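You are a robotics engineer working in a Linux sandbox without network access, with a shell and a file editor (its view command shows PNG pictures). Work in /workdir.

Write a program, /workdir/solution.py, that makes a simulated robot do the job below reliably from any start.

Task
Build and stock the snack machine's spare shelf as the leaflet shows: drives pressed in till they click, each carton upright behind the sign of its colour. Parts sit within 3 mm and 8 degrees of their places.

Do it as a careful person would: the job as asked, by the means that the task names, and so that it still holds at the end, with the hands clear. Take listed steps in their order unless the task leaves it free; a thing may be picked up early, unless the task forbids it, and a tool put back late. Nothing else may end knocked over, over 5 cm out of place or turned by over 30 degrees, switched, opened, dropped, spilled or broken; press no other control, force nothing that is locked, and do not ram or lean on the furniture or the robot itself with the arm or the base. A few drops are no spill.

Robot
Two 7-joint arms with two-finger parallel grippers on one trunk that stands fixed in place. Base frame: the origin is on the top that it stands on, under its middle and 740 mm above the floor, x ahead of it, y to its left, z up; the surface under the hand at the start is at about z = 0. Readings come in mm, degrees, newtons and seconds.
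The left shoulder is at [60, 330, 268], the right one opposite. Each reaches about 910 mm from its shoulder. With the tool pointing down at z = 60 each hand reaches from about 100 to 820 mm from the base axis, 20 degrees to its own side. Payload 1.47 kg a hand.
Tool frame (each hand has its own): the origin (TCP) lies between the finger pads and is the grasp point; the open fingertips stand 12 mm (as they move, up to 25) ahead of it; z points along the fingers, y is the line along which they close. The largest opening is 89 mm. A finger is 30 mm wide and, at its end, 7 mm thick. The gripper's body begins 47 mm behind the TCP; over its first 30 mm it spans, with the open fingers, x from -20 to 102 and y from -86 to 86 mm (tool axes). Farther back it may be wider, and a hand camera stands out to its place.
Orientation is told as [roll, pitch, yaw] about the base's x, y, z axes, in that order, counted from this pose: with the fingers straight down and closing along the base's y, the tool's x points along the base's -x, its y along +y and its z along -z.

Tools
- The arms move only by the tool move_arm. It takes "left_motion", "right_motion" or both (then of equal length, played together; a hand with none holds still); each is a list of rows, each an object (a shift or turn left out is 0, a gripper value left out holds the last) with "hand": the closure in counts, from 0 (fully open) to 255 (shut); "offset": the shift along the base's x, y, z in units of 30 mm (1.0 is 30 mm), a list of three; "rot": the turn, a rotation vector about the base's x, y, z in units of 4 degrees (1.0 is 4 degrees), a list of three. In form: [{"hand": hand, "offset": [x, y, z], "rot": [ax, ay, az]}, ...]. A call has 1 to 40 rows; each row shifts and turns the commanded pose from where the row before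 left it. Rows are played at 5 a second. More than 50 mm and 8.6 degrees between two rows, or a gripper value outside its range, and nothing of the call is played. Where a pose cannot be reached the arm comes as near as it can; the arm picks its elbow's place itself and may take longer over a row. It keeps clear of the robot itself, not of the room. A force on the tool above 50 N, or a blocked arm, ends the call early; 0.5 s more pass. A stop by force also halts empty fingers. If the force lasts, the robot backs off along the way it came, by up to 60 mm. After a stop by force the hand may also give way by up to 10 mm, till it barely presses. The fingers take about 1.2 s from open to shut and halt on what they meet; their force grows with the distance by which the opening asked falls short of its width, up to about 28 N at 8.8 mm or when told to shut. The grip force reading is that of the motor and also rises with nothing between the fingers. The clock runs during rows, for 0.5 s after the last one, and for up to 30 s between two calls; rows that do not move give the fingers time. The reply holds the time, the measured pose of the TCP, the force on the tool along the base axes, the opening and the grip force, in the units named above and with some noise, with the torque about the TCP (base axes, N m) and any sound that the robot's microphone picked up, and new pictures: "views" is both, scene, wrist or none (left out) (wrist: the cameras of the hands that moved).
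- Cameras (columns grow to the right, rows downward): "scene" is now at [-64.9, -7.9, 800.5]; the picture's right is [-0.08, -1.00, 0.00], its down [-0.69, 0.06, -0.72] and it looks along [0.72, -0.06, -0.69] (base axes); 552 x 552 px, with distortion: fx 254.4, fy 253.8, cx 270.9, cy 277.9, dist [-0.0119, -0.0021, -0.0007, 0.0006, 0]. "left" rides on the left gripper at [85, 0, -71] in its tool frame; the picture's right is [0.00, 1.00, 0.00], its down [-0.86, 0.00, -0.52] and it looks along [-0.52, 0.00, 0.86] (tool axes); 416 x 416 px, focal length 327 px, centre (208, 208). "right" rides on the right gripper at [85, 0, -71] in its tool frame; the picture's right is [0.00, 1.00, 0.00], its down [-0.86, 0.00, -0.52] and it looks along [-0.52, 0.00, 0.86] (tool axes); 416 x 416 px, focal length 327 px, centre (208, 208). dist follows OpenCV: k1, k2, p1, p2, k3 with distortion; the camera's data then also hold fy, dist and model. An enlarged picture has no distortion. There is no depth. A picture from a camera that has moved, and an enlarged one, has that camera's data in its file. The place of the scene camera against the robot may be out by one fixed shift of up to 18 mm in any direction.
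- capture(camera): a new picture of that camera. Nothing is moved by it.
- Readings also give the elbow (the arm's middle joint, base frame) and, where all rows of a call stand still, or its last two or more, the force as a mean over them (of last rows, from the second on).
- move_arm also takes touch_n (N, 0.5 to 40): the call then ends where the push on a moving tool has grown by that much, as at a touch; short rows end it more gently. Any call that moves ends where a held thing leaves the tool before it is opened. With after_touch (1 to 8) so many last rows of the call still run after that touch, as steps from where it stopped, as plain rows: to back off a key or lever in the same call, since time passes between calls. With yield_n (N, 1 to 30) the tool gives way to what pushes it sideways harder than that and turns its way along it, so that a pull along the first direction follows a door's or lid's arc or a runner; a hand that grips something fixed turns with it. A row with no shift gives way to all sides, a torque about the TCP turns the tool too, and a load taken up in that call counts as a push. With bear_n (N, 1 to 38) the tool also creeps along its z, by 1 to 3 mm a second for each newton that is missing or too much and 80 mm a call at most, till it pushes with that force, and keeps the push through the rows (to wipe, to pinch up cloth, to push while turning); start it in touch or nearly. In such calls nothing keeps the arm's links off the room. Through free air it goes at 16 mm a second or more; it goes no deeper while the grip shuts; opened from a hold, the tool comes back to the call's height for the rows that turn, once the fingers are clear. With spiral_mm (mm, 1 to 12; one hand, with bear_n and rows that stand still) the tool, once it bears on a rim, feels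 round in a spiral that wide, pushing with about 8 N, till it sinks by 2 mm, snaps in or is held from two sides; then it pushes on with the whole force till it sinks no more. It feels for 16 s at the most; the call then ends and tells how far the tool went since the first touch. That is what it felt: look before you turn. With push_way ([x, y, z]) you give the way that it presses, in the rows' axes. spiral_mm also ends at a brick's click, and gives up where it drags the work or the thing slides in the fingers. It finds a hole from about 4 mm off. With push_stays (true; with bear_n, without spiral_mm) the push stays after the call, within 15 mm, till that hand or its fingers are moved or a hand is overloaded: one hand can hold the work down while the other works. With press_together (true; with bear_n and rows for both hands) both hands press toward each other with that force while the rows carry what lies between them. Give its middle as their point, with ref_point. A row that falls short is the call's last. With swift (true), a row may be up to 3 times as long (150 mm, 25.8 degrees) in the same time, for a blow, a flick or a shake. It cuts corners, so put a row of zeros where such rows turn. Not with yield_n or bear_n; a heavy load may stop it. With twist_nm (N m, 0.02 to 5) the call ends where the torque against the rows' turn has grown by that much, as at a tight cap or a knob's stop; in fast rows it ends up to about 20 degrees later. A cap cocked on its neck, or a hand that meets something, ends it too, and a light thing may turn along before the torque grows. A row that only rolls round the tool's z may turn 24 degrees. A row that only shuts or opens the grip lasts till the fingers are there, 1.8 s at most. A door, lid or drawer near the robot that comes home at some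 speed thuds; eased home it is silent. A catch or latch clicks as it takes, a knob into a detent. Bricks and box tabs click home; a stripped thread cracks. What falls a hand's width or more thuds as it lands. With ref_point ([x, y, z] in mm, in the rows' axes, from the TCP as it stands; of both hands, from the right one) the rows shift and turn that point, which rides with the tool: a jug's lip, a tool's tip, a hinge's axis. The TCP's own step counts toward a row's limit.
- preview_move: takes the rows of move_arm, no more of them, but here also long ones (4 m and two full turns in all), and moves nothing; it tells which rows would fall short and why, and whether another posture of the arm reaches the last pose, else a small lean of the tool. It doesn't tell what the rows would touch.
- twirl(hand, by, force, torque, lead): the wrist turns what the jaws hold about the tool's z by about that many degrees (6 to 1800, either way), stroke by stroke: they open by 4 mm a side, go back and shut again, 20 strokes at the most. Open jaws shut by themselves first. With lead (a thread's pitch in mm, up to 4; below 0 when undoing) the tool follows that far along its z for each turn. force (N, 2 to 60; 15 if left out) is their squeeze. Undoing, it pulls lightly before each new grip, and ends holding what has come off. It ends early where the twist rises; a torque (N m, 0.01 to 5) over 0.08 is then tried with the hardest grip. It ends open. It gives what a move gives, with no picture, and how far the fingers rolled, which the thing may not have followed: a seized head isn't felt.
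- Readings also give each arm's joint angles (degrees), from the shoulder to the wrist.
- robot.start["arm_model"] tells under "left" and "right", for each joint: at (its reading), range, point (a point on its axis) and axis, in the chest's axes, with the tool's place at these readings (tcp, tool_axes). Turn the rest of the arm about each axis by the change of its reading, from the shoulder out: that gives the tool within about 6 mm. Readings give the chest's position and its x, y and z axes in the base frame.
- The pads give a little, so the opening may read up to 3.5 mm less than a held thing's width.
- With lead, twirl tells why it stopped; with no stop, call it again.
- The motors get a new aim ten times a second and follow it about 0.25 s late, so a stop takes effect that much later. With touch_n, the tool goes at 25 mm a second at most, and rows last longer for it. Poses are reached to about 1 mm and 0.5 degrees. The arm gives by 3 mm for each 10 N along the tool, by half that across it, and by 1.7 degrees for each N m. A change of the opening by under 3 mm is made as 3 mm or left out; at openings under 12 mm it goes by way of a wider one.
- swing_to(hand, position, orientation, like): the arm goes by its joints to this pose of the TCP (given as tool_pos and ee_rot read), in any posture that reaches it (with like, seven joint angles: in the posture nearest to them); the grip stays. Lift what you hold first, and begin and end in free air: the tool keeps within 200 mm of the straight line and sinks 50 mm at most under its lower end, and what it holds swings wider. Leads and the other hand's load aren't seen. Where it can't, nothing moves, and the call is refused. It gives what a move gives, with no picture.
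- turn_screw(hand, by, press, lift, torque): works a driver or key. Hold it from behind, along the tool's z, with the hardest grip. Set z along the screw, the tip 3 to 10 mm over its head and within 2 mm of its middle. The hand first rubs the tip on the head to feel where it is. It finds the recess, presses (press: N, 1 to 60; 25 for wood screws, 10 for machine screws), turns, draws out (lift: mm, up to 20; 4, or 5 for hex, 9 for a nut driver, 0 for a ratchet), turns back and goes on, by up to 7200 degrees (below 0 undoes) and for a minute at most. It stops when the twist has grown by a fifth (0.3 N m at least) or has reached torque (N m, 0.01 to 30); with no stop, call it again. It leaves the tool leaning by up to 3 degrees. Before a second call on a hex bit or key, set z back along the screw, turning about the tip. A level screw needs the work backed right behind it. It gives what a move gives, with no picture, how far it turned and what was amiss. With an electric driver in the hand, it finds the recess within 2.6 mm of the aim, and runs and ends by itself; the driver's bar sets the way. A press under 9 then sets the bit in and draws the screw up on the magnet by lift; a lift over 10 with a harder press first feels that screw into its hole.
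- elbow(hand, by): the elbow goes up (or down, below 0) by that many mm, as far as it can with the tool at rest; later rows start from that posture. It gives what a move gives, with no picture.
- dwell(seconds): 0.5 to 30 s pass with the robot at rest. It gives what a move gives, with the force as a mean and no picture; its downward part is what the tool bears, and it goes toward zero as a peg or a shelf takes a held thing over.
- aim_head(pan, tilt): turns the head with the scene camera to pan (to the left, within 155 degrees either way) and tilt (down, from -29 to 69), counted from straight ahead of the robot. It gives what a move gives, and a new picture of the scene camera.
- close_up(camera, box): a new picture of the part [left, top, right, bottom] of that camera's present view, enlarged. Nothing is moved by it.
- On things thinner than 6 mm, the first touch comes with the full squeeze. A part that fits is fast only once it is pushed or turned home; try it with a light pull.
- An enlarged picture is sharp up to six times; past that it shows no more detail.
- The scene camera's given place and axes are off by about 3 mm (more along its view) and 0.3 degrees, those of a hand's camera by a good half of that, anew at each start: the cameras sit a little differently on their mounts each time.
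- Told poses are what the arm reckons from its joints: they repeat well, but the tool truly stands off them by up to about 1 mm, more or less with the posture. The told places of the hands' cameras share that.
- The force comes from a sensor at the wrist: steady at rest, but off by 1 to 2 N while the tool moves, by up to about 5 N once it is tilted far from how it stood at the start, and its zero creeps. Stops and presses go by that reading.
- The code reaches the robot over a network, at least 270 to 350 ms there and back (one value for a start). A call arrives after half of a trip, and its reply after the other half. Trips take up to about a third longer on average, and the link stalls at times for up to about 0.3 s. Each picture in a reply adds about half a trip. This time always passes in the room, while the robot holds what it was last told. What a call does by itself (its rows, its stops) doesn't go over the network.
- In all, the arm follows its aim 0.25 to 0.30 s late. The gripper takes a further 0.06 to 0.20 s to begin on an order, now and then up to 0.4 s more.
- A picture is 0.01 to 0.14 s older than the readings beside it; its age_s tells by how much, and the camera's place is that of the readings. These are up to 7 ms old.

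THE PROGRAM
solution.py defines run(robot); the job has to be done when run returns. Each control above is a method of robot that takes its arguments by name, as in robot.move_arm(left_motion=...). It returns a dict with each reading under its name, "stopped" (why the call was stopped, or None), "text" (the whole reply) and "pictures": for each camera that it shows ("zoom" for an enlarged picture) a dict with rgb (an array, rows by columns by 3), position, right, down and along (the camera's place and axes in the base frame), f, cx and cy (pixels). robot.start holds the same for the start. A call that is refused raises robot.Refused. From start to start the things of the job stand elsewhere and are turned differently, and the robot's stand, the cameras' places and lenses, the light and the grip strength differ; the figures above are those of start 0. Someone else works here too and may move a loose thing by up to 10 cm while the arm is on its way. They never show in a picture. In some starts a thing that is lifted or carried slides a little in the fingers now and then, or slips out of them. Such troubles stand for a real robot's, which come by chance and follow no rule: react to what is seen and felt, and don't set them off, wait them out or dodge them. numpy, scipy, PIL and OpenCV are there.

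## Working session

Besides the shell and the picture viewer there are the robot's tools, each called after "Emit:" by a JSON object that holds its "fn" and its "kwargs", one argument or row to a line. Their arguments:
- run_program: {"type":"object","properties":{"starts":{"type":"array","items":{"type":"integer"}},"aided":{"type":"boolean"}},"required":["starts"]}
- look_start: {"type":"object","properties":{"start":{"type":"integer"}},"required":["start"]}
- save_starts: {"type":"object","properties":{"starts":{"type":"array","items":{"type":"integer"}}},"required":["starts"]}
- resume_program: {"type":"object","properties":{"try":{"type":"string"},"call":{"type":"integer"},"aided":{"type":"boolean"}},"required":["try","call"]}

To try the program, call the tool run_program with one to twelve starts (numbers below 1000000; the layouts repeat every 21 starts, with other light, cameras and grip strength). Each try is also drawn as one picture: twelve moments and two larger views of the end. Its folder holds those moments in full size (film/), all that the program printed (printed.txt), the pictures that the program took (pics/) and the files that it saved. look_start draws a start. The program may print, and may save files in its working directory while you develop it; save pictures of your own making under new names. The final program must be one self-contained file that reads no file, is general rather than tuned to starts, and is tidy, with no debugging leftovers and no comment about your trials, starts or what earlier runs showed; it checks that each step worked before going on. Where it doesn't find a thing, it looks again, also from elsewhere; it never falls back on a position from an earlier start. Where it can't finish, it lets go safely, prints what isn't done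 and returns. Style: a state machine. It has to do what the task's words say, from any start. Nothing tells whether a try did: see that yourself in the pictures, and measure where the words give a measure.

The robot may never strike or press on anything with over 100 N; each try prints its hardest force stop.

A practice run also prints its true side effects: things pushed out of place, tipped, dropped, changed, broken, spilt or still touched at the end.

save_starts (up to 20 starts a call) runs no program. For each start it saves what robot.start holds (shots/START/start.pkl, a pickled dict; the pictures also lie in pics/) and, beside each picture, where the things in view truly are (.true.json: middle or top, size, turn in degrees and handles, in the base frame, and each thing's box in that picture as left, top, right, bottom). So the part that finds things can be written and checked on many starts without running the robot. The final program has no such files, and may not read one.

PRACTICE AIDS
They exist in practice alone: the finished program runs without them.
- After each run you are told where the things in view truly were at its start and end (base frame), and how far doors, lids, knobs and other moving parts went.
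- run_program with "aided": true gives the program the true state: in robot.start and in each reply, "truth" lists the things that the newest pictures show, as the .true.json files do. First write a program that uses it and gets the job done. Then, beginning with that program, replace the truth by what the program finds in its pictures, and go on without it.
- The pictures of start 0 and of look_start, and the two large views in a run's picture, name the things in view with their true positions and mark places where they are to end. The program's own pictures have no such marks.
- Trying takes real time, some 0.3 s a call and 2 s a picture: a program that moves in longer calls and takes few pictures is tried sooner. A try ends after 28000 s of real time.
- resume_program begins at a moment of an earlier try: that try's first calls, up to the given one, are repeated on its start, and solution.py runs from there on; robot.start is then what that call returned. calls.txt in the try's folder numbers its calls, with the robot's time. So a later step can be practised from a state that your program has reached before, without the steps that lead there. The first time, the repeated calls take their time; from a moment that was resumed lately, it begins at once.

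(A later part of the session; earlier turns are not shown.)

View /tmp/s.png

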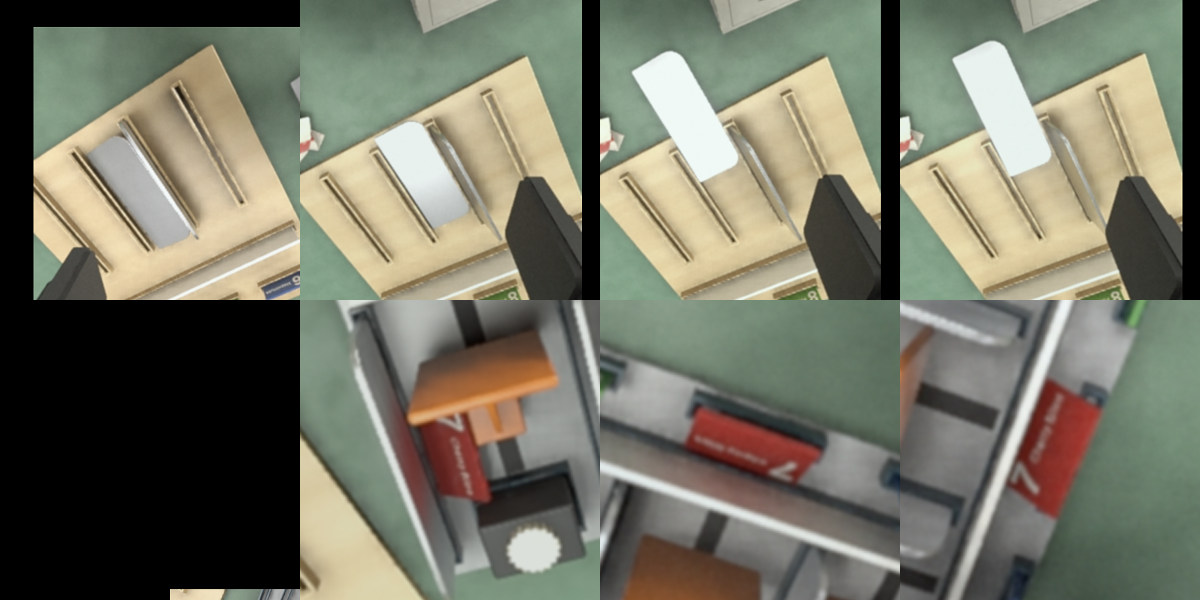

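```bash
cd /workdir; ls; wc -l src/*.py; cat mk.sh; cat src/a_geom.py src/b_view.py src/c_things.py
```

```text
base.py
cal.pkl
cases013.pkl
d1.txt
d2.txt
data.py
dev.py
drops.py
dry.py
dry2.py
dump.py
e1.py
e2.py
ed.py
ev.py
exp1.py
fake.py
lg.sh
lib.py
m1.py
m2.py
m3.py
m4.py
metro.py
mk.sh
mkcases.py
mkresume.py
mont.py
mount0.npy
mount0r.npy
pics
pk.py
prof
rect.py
replay.py
runs
sheet.py
shots
sim.py
slips.py
solution.py
src
src_v1
src_v2
start0
t1.py
t10.py
t11.py
t12.py
t13.py
t14.py
t15.py
t16.py
t17.py
t18.py
t19.py
t2.py
t3.py
t4.py
t4b.py
t5.py
t6.py
t7.py
t8.py
t9.py
tcase.py
tconf.py
tneg.py
tplan.py
tplate.py
tsolid.py
ttop.py
v
worlds.pkl
   219 src/a_geom.py
   228 src/b_view.py
   189 src/c_things.py
   397 src/d_find.py
   235 src/e_arm.py
   367 src/f_plan.py
   364 src/g_cell.py
   423 src/h_job.py
  2422 total
#!/bin/bash
cat src/*.py $1 > solution.py
import collections
import copy
import enum
import functools
import itertools
import math

import cv2
import numpy as np
from scipy.ndimage import maximum_filter1d
from scipy.spatial import ConvexHull
from scipy.spatial.distance import cdist
from scipy.spatial.transform import Rotation

# ---------------------------------------------------------------- poses (4 x 4, mm)

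X, Y, Z = np.eye(3)
DOWN = np.diag([-1.0, 1.0, -1.0])


def turn(axis, degrees):
    """Rotation matrix about a unit axis."""
    return cv2.Rodrigues(np.asarray(axis, float) * math.radians(degrees))[0]


def frame(place=(0, 0, 0), axes=None):
    pose = np.eye(4)
    pose[:3, 3] = place
    if axes is not None:
        pose[:3, :3] = axes
    return pose


def flat(x, y, z, yaw):
    return frame((x, y, z), turn(Z, yaw))


def inverse(pose):
    return frame(-pose[:3, :3].T @ pose[:3, 3], pose[:3, :3].T)


def apply(pose, points):
    return np.asarray(points, float) @ pose[:3, :3].T + pose[:3, 3]


def shifted(pose, by):
    return frame(pose[:3, 3] + by, pose[:3, :3])


def nudged(pose, step):
    """The pose after a small step (shift, rotation vector in radians) along its own axes."""
    return pose @ frame(step[:3], cv2.Rodrigues(np.asarray(step[3:6], float))[0])


def rotvec(axes):
    return Rotation.from_matrix(axes).as_rotvec()


def angle_of(axes):
    return math.degrees(math.acos(min(1.0, max(-1.0, (np.trace(axes[:3, :3]) - 1) / 2))))


def angle_between(a, b):
    return math.degrees(math.acos(min(1.0, max(-1.0, float(np.dot(a, b))))))


def yaw_of(pose):
    return math.degrees(math.atan2(pose[1, 0], pose[0, 0]))


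def wrap(degrees):
    return (degrees + 180) % 360 - 180


def unit(vector):
    return vector / max(np.linalg.norm(vector), 1e-9)


def aligning(a, b):
    """Smallest rotation that takes the unit vector a to b."""
    axis = np.cross(a, b)
    if np.linalg.norm(axis) < 1e-9:
        return np.eye(3) if np.dot(a, b) > 0 else turn(unit(np.cross(a, X if abs(a[0]) < 0.9 else Y)), 180)
    return turn(unit(axis), angle_between(a, b))


def tool_axes(yaw, pitch=0.0, roll=0.0):
    return Rotation.from_euler("xyz", [roll, pitch, yaw], degrees=True).as_matrix() @ DOWN


# ---------------------------------------------------------------- solids

def box(x, y, z, bevel=0.0):
    """Corners of a box given by three ranges, its edges bevelled if asked."""
    corners = np.array(list(itertools.product(x, y, z)), float)
    if not bevel:
        return corners
    inward = np.sign(corners.mean(0) - corners) * bevel
    return np.vstack([corners + inward * (1 - axis) for axis in np.eye(3)])


def block(centre, size, bevel=0.0):
    return box(*[(c - s / 2, c + s / 2) for c, s in zip(centre, size)], bevel=bevel)


def socket(x, y, inner, wall, floor, height, lead_in):
    """The four walls of a rectangular socket whose inner rim is chamfered."""
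    profile = [(wall, floor), (wall, floor + height), (lead_in, floor + height),
               (0, floor + height - lead_in), (0, floor)]
    corners = [(1, 1), (-1, 1), (-1, -1), (1, -1), (1, 1)]
    return [np.array([(x + sx * (inner[0] / 2 + out), y + sy * (inner[1] / 2 + out), z)
                      for sx, sy in pair for out, z in profile])
            for pair in zip(corners, corners[1:])]


class Shape:
    """A solid made of convex pieces, each given as (material, corner points)."""

    def __init__(self, pieces):
        self.materials = [material for material, _ in pieces]
        self.corners = [np.asarray(points, float) for _, points in pieces]
        self.vertices = np.vstack(self.corners)
        self.low, self.high = self.vertices.min(0), self.vertices.max(0)
        self.centre = (self.low + self.high) / 2
        self.radius = np.linalg.norm(self.vertices - self.centre, axis=1).max()
        self.planes, edges, sides, owners, first = [], [], [], [], 0
        for index, points in enumerate(self.corners):
            planes = []
            for plane in ConvexHull(points).equations:
                if not any(np.abs(plane - other).max() < 1e-5 for other in planes):
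                    planes.append(plane)
            planes = np.array(planes)
            on = np.abs(points @ planes[:, :3].T + planes[:, 3]) < 1e-4
            for i, j in itertools.combinations(range(len(points)), 2):
                shared = np.flatnonzero(on[i] & on[j])
                if len(shared) == 2:
                    edges.append((first + i, first + j))
                    sides.append(planes[shared])
                    owners.append(index)
            self.planes.append(planes)
            first += len(points)
        self.edges, self.edge_planes, self.edge_piece = np.array(edges), np.array(sides), np.array(owners)
        self.piece_low = np.array([points.min(0) for points in self.corners])
        self.piece_high = np.array([points.max(0) for points in self.corners])

    def cast(self, origin, rays):
        """Distance along each unit ray to the solid, and the piece that it meets."""
        reach, met = np.full(len(rays), np.inf), np.full(len(rays), -1)
        with np.errstate(divide="ignore", invalid="ignore"):
            slow = 1 / rays.T
            for index, planes in enumerate(self.planes):
                a = (self.piece_low[index] - origin)[:, None] * slow
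                b = (self.piece_high[index] - origin)[:, None] * slow
                near = np.flatnonzero(np.minimum(a, b).max(0) <= np.maximum(a, b).min(0))
                if not len(near):
                    continue
                rate = planes[:, :3] @ rays[near].T
                at = -(planes[:, :3] @ origin + planes[:, 3])[:, None] / rate
                enter = np.where(rate < 0, at, -np.inf).max(0)
                leave = np.where(rate >= 0, at, np.inf).min(0)
                hit = (enter < leave) & (enter > 0) & (enter < reach[near])
                reach[near[hit]], met[near[hit]] = enter[hit], index
        return reach, met

    def gap(self, points, within=30.0):
        """Least distance of points from the solid (negative inside), capped at `within`."""
        least = within
        points = points[np.all((points > self.low - within) & (points < self.high + within), axis=1)]
        if not len(points):
            return least
        low, high = points.min(0), points.max(0)
        for index in np.flatnonzero(np.all((self.piece_low - within < high) & (self.piece_high + within > low), axis=1)):
            planes = self.planes[index]
            least = min(least, (planes[:, :3] @ points.T + planes[:, 3:]).max(0).min())
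        return least

    def skin(self):
        """Points all over the surface, a few mm apart."""
        lines = [np.linspace(a, b, int(np.linalg.norm(b - a) / 3) + 2) for a, b in self.vertices[self.edges]]
        for planes, low, high in zip(self.planes, self.piece_low, self.piece_high):
            grid = np.stack(np.meshgrid(*[np.arange(a, b + 8, 8) for a, b in zip(low, high)]), -1).reshape(-1, 3)
            heights = grid @ planes[:, :3].T + planes[:, 3]
            near = np.abs(heights.max(1)) < 4
            points = grid[near] - planes[heights[near].argmax(1), :3] * heights[near].max(1)[:, None]
            lines.append(points[(points @ planes[:, :3].T + planes[:, 3]).max(1) < 0.01])
        return np.vstack(lines)


class Body:
    """A shape at a pose."""

    def __init__(self, shape, pose, name=""):
        self.shape, self.pose, self.name = shape, pose, name

    @property
    def centre(self):
        return apply(self.pose, self.shape.centre)

    @property
    def vertices(self):
        return apply(self.pose, self.shape.vertices)


def cast(bodies, origin, rays):
    """First hit of each ray: distance, index of the body (-1 for none) and its material."""
    reach, met = np.full(len(rays), np.inf), np.full(len(rays), -1)
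    material = np.full(len(rays), -1)
    for index, body in enumerate(bodies):
        to = body.centre - origin
        near = np.flatnonzero(to @ to - (rays @ to) ** 2 < body.shape.radius ** 2)
        if not len(near):
            continue
        t, piece = body.shape.cast(apply(inverse(body.pose), origin), rays[near] @ body.pose[:3, :3])
        hit = t < reach[near]
        reach[near[hit]], met[near[hit]] = t[hit], index
        material[near[hit]] = np.array([MATERIAL[name] for name in body.shape.materials])[piece[hit]]
    return reach, met, material


# ---------------------------------------------------------------- pictures

COLOURS = {"table": (100, 124, 102), "wood": (190, 168, 129), "plate": (168, 170, 168), "rim": (48, 61, 68),
           "black": (59, 58, 56), "gear": (220, 220, 200), "orange": (154, 85, 38), "red": (150, 50, 45),
           "green": (75, 125, 58), "blue": (58, 80, 122), "white": (205, 200, 190), "steel": (165, 162, 152),
           "paper": (190, 190, 184), "stand": (140, 138, 132), "finger": (35, 35, 32), "unknown": (128, 128, 128)}
MATERIAL = {name: index for index, name in enumerate(COLOURS)}
LABELS = ("other", "table", "wood", "orange", "red", "green", "blue", "rim", "dark", "light", "hidden")

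# How much a pixel with each label speaks for or against a material.
SUPPORT = {"wood": {"wood": 1, "table": -1, "light": -0.3, "rim": -0.5},
           "plate": {"light": 1, "table": -1, "wood": -1, "rim": -0.3, "dark": -0.5},
           "rim": {"rim": 1, "dark": 0.7, "light": -0.3, "table": -1, "wood": -1},
           "black": {"dark": 1, "rim": 0.2, "light": -0.5, "table": -1, "wood": -1},
           "gear": {"light": 2, "dark": -1, "table": -1, "wood": -0.3},
           "white": {"light": 1, "table": -1, "wood": -0.3, "rim": -0.5, "dark": -0.5},
           "steel": {"light": 1, "other": 0.5, "table": -0.3, "wood": -0.1, "rim": -0.3},
           "paper": {"light": 1, "other": 0.5, "table": -1, "wood": -1},
           "stand": {"light": 1, "other": 1, "dark": 1, "table": -1, "wood": -1},
           "orange": {"orange": 1, "table": -1, "wood": -1, "light": -0.7, "rim": -0.5, "dark": -0.2}}
SUPPORT.update({colour: {colour: 1, "table": -1, "wood": -0.7, "rim": -0.3} for colour in ("red", "green", "blue")})
SUPPORT = {name: np.float32([values.get(label, 0) for label in LABELS]) for name, values in SUPPORT.items()}


def tones(rgb):
    """Two hue coordinates that ignore shading, and a weakly weighted brightness."""
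    logs = np.log(np.asarray(rgb, np.float32) + 12)
    return np.stack([logs[..., 0] - logs[..., 1], logs[..., 2] - logs[..., 1], 0.45 * logs.mean(-1)], -1)


TONES = tones(list(COLOURS.values()))


def label_colours(rgb):
    """The index in LABELS of each pixel's colour."""
    warm, cold, bright = np.moveaxis(tones(rgb), -1, 0)
    hue, depth = np.degrees(np.arctan2(cold, warm)), np.hypot(warm, cold)
    rules = {"red": (hue > -30) & (hue < 10) & (depth > 0.35),
             "orange": (hue > -68) & (hue < -30) & (depth > 0.5),
             "green": (hue > -145) & (hue < -92) & (cold < -0.36),
             "blue": (hue > 100) & (hue < 140) & (depth > 0.17),
             "table": (np.hypot(warm + 0.19, cold + 0.18) < 0.11) & (bright > 1.75),
             "rim": (hue > 140) & (depth > 0.09) & (bright < 2.2),
             "wood": (hue > np.where(bright > 2.3, -115, -85)) & (hue < -50) & (depth > 0.17) & (bright > 1.95),
             "dark": (depth < 0.22) & (bright < 2.1),
             "light": (depth < 0.17) & (bright > 2.15)}
    return np.select(list(rules.values()), [LABELS.index(name) for name in rules], 0).astype(np.uint8)


def paint(canvas, points, value):
    """Fill the convex hull of these points."""
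    cv2.fillConvexPoly(canvas, cv2.convexHull(np.int32(np.round(points * 8))), int(value), shift=3)


def told_pose(picture):
    u, _, vt = np.linalg.svd(np.column_stack([picture["right"], picture["down"], picture["along"]]))
    return frame(picture["position"], u @ vt)


class Camera:
    """What is known of one camera: how it sits on its mount, and its colour cast."""

    def __init__(self):
        self.mount, self.gain = np.eye(4), np.ones(3, np.float32)

    def balance(self, rgb, wooden):
        """The picture in true colours, judged by the table and by the trays, which show where `wooden` says."""
        pixels = rgb[2::4, 2::4].reshape(-1, 3)
        true = np.where(wooden[2::4, 2::4].reshape(-1, 1), COLOURS["wood"], COLOURS["table"])
        usable = (pixels[:, 1] > 60) & (pixels.max(1) < 245)
        for chosen in (usable & ~wooden[2::4, 2::4].ravel(), usable):
            casts, centre = (tones(pixels * self.gain) - tones(true))[:, :2], 0
            for radius in (0.16, 0.1, 0.08):
                alike = chosen & (np.linalg.norm(casts - centre, axis=1) < radius)
                centre = np.median(casts[alike], axis=0) if alike.any() else 0
            if alike.mean() > 0.04:
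                self.gain = np.float32(np.percentile(true[alike] / pixels[alike].clip(1), 45, axis=0))
                break
        return rgb * self.gain


class View:
    """A picture with its camera's pose. `extra` are bodies that were in sight only then, such as fingers."""

    def __init__(self, picture, camera, told, extra=(), trays=()):
        self.camera, self.told = camera, told
        self.f, self.middle = picture["f"], np.array([picture["cx"], picture["cy"]]) - 0.5
        self.rgb = cv2.GaussianBlur(np.asarray(picture["rgb"], np.float32), (0, 0), 0.7)
        self.rgb = camera.balance(self.rgb, self.cover([tray for tray in trays if tray.pose is not None]))
        self.size, self.extra = np.array(self.rgb.shape[1::-1]), list(extra)

    @property
    def pose(self):
        return self.told @ self.camera.mount

    def labels(self):
        return label_colours(self.rgb)

    def cover(self, bodies, grow=0):
        """Mask of the pixels that these bodies take up."""
        mask = np.zeros(self.rgb.shape[:2], np.uint8)
        for body in bodies:
            for corners in body.shape.corners:
                points = apply(body.pose, corners)
                if self.local(points)[:, 2].max() > 5:
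                    paint(mask, np.clip(self.project(points), -4000, 4000), 1)
        return (cv2.dilate(mask, np.ones((2 * grow + 1,) * 2, np.uint8)) if grow else mask) > 0
< truncated lines 415-443 >
...or part in np.array_split(grid, len(grid) // 30000 + 1)]
        return np.concatenate(parts).reshape(pixels.shape[:-1] + (3,))


class Outline:
    """The points of a body's outline that a view should show, and where the picture has them."""

    def __init__(self, view, body, others, spacing=4.0):
        self.view, shape = view, body.shape
        eye = apply(inverse(body.pose), view.origin)
        facing = shape.edge_planes[..., :3] @ eye + shape.edge_planes[..., 3] > 0
        edges = np.flatnonzero(facing[:, 0] != facing[:, 1])
        ends = apply(body.pose, shape.vertices[shape.edges[edges]])
        ahead = view.local(ends)[..., 2].min(1) > 10
        edges, pixels = edges[ahead], view.project(ends[ahead])
        along = pixels[:, 1] - pixels[:, 0]
        length = np.maximum(np.linalg.norm(along, axis=1), 1e-6)
        counts = np.minimum((length / spacing + 0.5).astype(int), 250)
        row = np.repeat(np.arange(len(edges)), counts)
        share = (np.arange(len(row)) - np.repeat(np.cumsum(counts) - counts, counts) + 0.5) / counts[row]
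        edge = edges[row]
        a, b = shape.vertices[shape.edges[edge]].transpose(1, 0, 2)
        points = a + (b - a) * share[:, None]
        world = apply(body.pose, points)
        at = view.project(world)
        normal = (along / length[:, None])[row] @ np.array([[0, 1.0], [-1.0, 0]])
        outward = shape.edge_planes[edge][..., :3].sum(1) @ body.pose[:3, :3].T
        normal *= np.where(np.sum((view.project(world + 0.2 * outward) - at) * normal, 1) < 0, -1, 1)[:, None]
        keep = np.flatnonzero(view.inside(at, 4))
        bodies = [body] + [other for other in others + (view.extra if body.shape is not FINGERTIPS else []) if other is not body]
        probes = np.concatenate([at[keep] + normal[keep] * out for out in (-0.3, 1.0, 2.5)])
        reach, met, material = (v.reshape(3, -1) for v in cast(bodies, view.origin, view.rays(probes)))
        depth = np.linalg.norm(world[keep] - view.origin, axis=1)
        own = np.array([MATERIAL[name] for name in shape.materials])[shape.edge_piece[edge[keep]]]
        seen = (met[0] == 0) & (material[0] == own) & (reach[0] > depth - 12)
        seen &= (material[1] != own) & (material[1] == material[2])
        seen &= np.all((met[1:] == 0) | (reach[1:] > depth - 5), axis=0)
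        seen &= ~((material[1] == MATERIAL["finger"]) & (own == MATERIAL["black"]))
        if body.shape is FINGERTIPS:
            seen &= points[keep, 2] > -2
        keep = keep[seen]
        self.points, self.pixels, self.normals = points[keep], at[keep], normal[keep]
        self.edge, self.share = edge[keep], share[keep]
        self.inner, self.outer = own[seen], material[1][seen]
        self.found, self.strength = self.pixels, np.zeros(len(keep))

    def search(self, span):
        """Along each normal, find the step in colour that the two materials should make."""
        if not len(self.points):
            return self
        steps = np.arange(-span - 1.5, span + 1.6, 0.5)
        rgb = self.view.sample(self.pixels[:, None] + self.normals[:, None] * steps[:, None])
        tone = tones(rgb)
        change = tone[:, 4:] - tone[:, :-4]
        expected = TONES[self.outer] - TONES[self.inner]
        size = np.linalg.norm(expected, axis=1)
        score = np.einsum("ijk,ik->ij", change, expected / np.maximum(size, 1e-6)[:, None])
        vague = [MATERIAL["steel"], MATERIAL["stand"], MATERIAL["unknown"], -1]
        free = np.isin(self.inner, vague) | np.isin(self.outer, vague)
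        score[free] = np.linalg.norm(change[free], axis=-1)
        score /= np.where(free, 0.3, np.maximum(size, 0.15))[:, None]
        offsets = steps[2:-2]
        peak = np.zeros(score.shape, bool)
        peak[:, 1:-1] = (score[:, 1:-1] >= score[:, :-2]) & (score[:, 1:-1] > score[:, 2:])
        best = np.argmax(np.where(peak, score * (1 - 0.4 * (offsets / span) ** 2), -1), axis=1)
        rows = np.arange(len(best))
        self.strength = np.where(peak[rows, best], score[rows, best], 0)
        contrast = np.linalg.norm(rgb[:, 4:] - rgb[:, :-4], axis=-1)
        window = np.abs(offsets - offsets[best][:, None]) <= 1.6
        mass = (contrast * window) ** 4 + 1e-9 * window
        self.found = self.pixels + self.normals * ((mass @ offsets) / mass.sum(1))[:, None]
        return self

    def misses(self, pose):
        """Signed distance (px) of each outline point, at this pose of the body, from its edge."""
        return np.sum((self.view.project(apply(pose, self.points)) - self.found) * self.normals, axis=1)

    def slopes(self, pose, about):
        """Change of the misses with a small shift and turn of the body, given in the frame `about`."""
        world = apply(pose, self.points)
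        local = self.view.local(world)
        slope = np.column_stack([self.normals, -np.sum(self.normals * local[:, :2], 1) / local[:, 2]])
        slope = slope * self.view.f / local[:, 2:] @ self.view.pose[:3, :3].T @ about[:3, :3]
        return np.hstack([slope, np.cross(apply(inverse(about), world), slope)])

    def weights(self, misses, scale):
        return np.clip((self.strength - 0.1) / 0.2, 0, 1) / (1 + (misses / scale) ** 2) ** 2

    def agreement(self, pose, within=1.5):
        return (self.strength > 0.15) & (np.abs(self.misses(pose)) < within)


# ---------------------------------------------------------------- the things of the job

LANE_PITCH = 85.1
LANES = (-LANE_PITCH, 0.0, LANE_PITCH)
LANE_COLOURS = ("red", "green", "blue")
TOP, SEAT, TRAY_TOP = 6.0, 6.6, 8.0  # heights of the deck's floor, of what stands on it and of both trays

# Places in the deck's frame: x runs from left to right as seen from the front, y to the back.
PLACES = {"drive": [flat(x, 64.2, SEAT, 0) for x in LANES],
          "pusher": [flat(x, -2.3, SEAT, 0) for x in LANES],
          "divider": [flat(k * LANE_PITCH, 13.1, SEAT, 90) for k in (-1.5, -0.5, 0.5, 1.5)],
          "guard": [flat(0, -63.1, SEAT, 0)],
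          "sign": [flat(x, -88.2, SEAT, 0) for x in LANES],
          "carton": [flat(x, -40.0, SEAT, 0) for x in LANES]}
BUILD_ORDER = ("drive", "pusher", "divider", "guard", "sign", "carton")

# Slots of the rack tray, in its own frame.
RACKS = {"divider": [flat(-70, y, TRAY_TOP, 0) for y in (90, 30, -30, -90)],
         "guard": [flat(50, 0, TRAY_TOP, 90)],
         "sign": [flat(110, y, TRAY_TOP, 90) for y in (85, 0, -85)]}


# The leaflet's sheet in the frame of its stand: x to the reader's right, y up the sheet.
BOARD = frame((0, 0, 4), np.column_stack([Y, turn(Y, -30) @ Z, turn(Y, -30) @ X]))
PLAN_PANEL = ((75, 205), (10, 90))  # the part of the sheet that shows the finished shelf from above


def deck_shape():
    pieces = [("plate", box((-137.5, 137.5), (-95, 95), (3.5, TOP)))]
    walls = socket(0, -63.1, (251.4, 5.2), 2.5, TOP, 9, 1.5)
    for x in LANES:
        walls += socket(x, 64.2, (45.3, 31.3), 3, TOP, 8, 1.5) + socket(x, -88.2, (52.2, 4.8), 2.6, TOP, 10, 1.5)
        peg = np.vstack([block((x, 2, 11.2), (12, 20, 10.4)), block((x, 2, 19), (7, 15, 0))[::2]])
        pieces += [("black", peg), ("black", box((x - 5, x + 5), (-56, 45), (TOP, TOP + 0.2)))]
    for place in PLACES["divider"]:
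        walls += socket(place[0, 3], 13.1, (4.2, 131.6), 2.5, TOP, 11, 1.5)
    return Shape(pieces + [("rim", wall) for wall in walls])


def rack_tray_shape():
    pieces = [box((-150, 150), (-135, 135), (0, TRAY_TOP))]
    for kind, inner in (("divider", (134, 7)), ("guard", (254, 8)), ("sign", (54, 7))):
        for slot in RACKS[kind]:
            pieces += [apply(slot, wall) for wall in socket(0, 0, inner, 2, 0, 8, 0.1)]
    return Shape([("wood", points) for points in pieces])


def drive_shape():
    ring = [(11.6 * math.cos(a), 11.6 * math.sin(a), z) for a in np.arange(12) * math.pi / 6 for z in (34, 39)]
    return Shape([("black", box((-22, 22), (-15, 15), (0, 34), bevel=1.1)), ("gear", ring)])


def pusher_shape():
    rib = [(x, y, z) for x in (-1.5, 1.5) for y, z in ((-15.2, 17.3), (16.5, 17.3), (-15.2, 44))]
    return Shape([("orange", box((-28, 28), (-20, -15.2), (0.2, 62.2), bevel=1.1)),
                  ("orange", box((-11.6, 11.6), (-15.2, 20), (0, 17.3))), ("orange", rib)])


def divider_shape():
    arc = [(53 + 12 * math.cos(a), 36 + 12 * math.sin(a)) for a in np.linspace(0, math.pi / 2, 4)]
    return Shape([("steel", [(side * x, y, z) for side in (-1, 1) for y in (-1.5, 1.5) for x, z in arc + [(65, 0)]])])


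def leaflet_shape():
    board = apply(BOARD, box((-210, 210), (0, 297), (-3, 0)))
    ribs = [[(x, y + side, z) for side in (-2, 2) for x, z in ((-10, 3), (-180, 3), (-120, 195))] for y in (-128, 128)]
    return Shape([("stand", box((-195, -4), (-210, 210), (0, 3))), ("stand", ribs[0]), ("stand", ribs[1]), ("paper", board)])


def gap_to_sheet(leaflet, points):
    local = apply(inverse(leaflet.pose @ BOARD), points)
    return np.linalg.norm(local - np.clip(local, (-210, 0, -3), (210, 297, 0)), axis=1).min()


def slab(material, length, thickness, height):
    return Shape([(material, block((0, 0, height / 2), (length, thickness, height)))])


TABLE = Body(Shape([("table", box((-150, 702), (-750, 750), (-20, 0)))]), np.eye(4), "table")
WORKTOP = np.array([(200, -680), (705, 680)])  # corners of the area in which things are looked for
DECK = deck_shape()
LEAFLET = leaflet_shape()
RACK_TRAY = rack_tray_shape()
PLAIN_TRAY = Shape([("wood", box((-150, 150), (-135, 135), (0, TRAY_TOP)))])

UPRIGHT, ON_FRONT, ON_BACK = np.eye(3), turn(X, 90), turn(X, -90)
ON_SIDES, UPSIDE_DOWN = [turn(Y, 90), turn(Y, -90)], turn(X, 180)


class Kind:
    """A sort of part. Its frame has the origin in the middle of its underside and -y to the front.

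    Each of its `faces` is a pair of flats to pinch: (axis across them, ranges of the box between them, dislike).
    `rests` are the ways it can lie, and `rim` is how far it has to sink to reach its place. `marks` are the
    ranges of x and z in which its front and back are printed white; they tell its top from its bottom.
    """

    def __init__(self, name, shapes, faces, rests, rim, marks=(), reversible=True):
        self.name, self.shapes, self.faces, self.rests, self.rim, self.marks = name, shapes, faces, rests, rim, marks
        self.flips = [np.eye(4), flat(0, 0, 0, 180)] if reversible else [np.eye(4)]
        self.shape, self.thin = next(iter(shapes.values())), name in RACKS


def flats(shape, *dislikes):
    """The pairs of faces of a shape's first piece, across x, y and z."""
    ranges = np.column_stack([shape.piece_low[0], shape.piece_high[0]])
    return [(axis, ranges, dislike) for axis, dislike in enumerate(dislikes) if dislike is not None]


DRIVE, PUSHER, DIVIDER, GUARD = drive_shape(), pusher_shape(), divider_shape(), slab("white", 250, 3.8, 34)
SIGNS = {colour: slab(colour, 50, 3, 28) for colour in LANE_COLOURS}
CARTONS = {colour: slab(colour, 65.8, 29.6, 95) for colour in LANE_COLOURS}
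KINDS = {kind.name: kind for kind in (
    Kind("drive", {"black": DRIVE}, flats(DRIVE, 0.2, 0) + [(2, np.array([(-9, 9), (-9, 9), (0, 39)]), 1)],
         [UPRIGHT, ON_FRONT, ON_SIDES[0], UPSIDE_DOWN], rim=8),
    Kind("pusher", {"orange": PUSHER}, flats(PUSHER, 1.5, 0) + [(0, np.array([(-11.6, 11.6), (-15, 20), (0, 17.3)]), 0.5)],
         [UPRIGHT, ON_FRONT, turn(X, -129), turn(X, -24.5) @ ON_SIDES[0], turn(X, -24.5) @ ON_SIDES[1]],
         rim=13, reversible=False),
    Kind("divider", {"steel": DIVIDER}, flats(DIVIDER, None, 0), [UPRIGHT, ON_FRONT], rim=11),
    Kind("guard", {"white": GUARD}, flats(GUARD, None, 0), [UPRIGHT, ON_FRONT], rim=9),
    Kind("sign", SIGNS, flats(SIGNS["red"], None, 0), [UPRIGHT, ON_FRONT], rim=10, marks=[((-21, 21), (16, 21))]),
    Kind("carton", CARTONS, flats(CARTONS["red"], 1, 0), [UPRIGHT, ON_FRONT, ON_SIDES[0]], rim=62,
         marks=[((-9, 9), (20, 28)), ((-24, 24), (75, 82))]))}


class Part(Body):
    """A part of the kit. Its pose is None while it is not known where it is."""

    def __init__(self, kind, colour, pose=None):
        super().__init__(kind.shapes[colour], pose, f"{colour} {kind.name}" if len(kind.shapes) > 1 else kind.name)
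        self.kind, self.colour = kind, colour
        self.place = None  # its place in the deck's frame, once it is fitted
        self.last_seen = None
        self.latched = False  # whether a drive was heard to click

    def lose(self):
        self.last_seen, self.pose, self.place = self.centre * (1, 1, 0) + 25 * Z, None, None


# ---------------------------------------------------------------- the gripper

WIDEST = 88.8
CAMERA_PLACE, CAMERA_ALONG = np.array([85.0, 0, -71]), np.array([-0.5168, 0, 0.8561])
FINGERTIPS = Shape([("finger", points * (1, side, 1)) for side in (-1, 1) for points in (
    box((-13.75, 14), (44.35, 47), (-20, 10.75)), box((-14, 15), (46.4, 52.4), (-20, 11.45)))])  # fully open
HAND = Shape([("finger", points) for points in (  # palm, plug, camera, bracket and wrist, with a little to spare
    np.vstack([box((-25, 33), (-52, 52), (-45, -46)), box((-41, 41), (-48, 48), (-150, -130))]),
    box((-63, -30), (-20, 20), (-128, -76)),
    box((71, 115), (-17, 17), (-105, -61)),
    np.vstack([box((35, 40), (-10, 10), (-134, -113)), box((80, 85), (-10, 10), (-104, -84))]),
    box((-50, 50), (-50, 50), (-250, -150), bevel=12))])


def tip_length(width):
    """How far the fingertips stand ahead of the TCP at this opening."""
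    return math.sqrt(54 ** 2 - (width / 2 - 9.4) ** 2) - 28.8


@functools.cache
def finger_shape(width):
    """The fingers with their links at this opening, in the tool's frame."""
    half, tip = width / 2, tip_length(width)
    knuckle = [np.interp(width, (0, 30, 59, 89), values) for values in ((49, 63, 74, 83), (-38, -44, -52, -66))]
    joint = box((-14, 14), (half + 2, half + 18), (tip - 53, tip - 39))
    pieces = [box((-15, 15), (half, half + 8), (tip - 39, tip)),
              box((-11, 11), (half + 8, half + 13), (tip - 39, tip - 11)),
              np.vstack([joint, box((-14, 14), (9, 22), (-60, -48))]),
              np.vstack([joint, box((-8, 8), (knuckle[0] - 10, knuckle[0] + 1), (knuckle[1] - 14, knuckle[1] + 2))])]
    return Shape([("finger", points * (1, side, 1)) for side in (-1, 1) for points in pieces])


@functools.cache
def limb_shape(length):
    return Shape([("unknown", box((-58, 58), (-58, 58), (-58, length + 58), bevel=30))])


@functools.cache
def gripper_points(width, opening):
    """Points of the whole gripper as its fingers move between these two openings."""
    return np.vstack([finger_shape(width).skin, finger_shape(opening).skin, HAND.skin])


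@functools.cache
def gripper_corners(width):
    """A few of the gripper's outermost points: enough to rule out most poses that it can't take."""
    return np.vstack([np.vstack([corners[:8] for corners in finger_shape(width).corners[::4]]),
                      np.vstack([corners[8:] for corners in finger_shape(width).corners[3::4]]),
                      HAND.corners[0], HAND.corners[2]])
```

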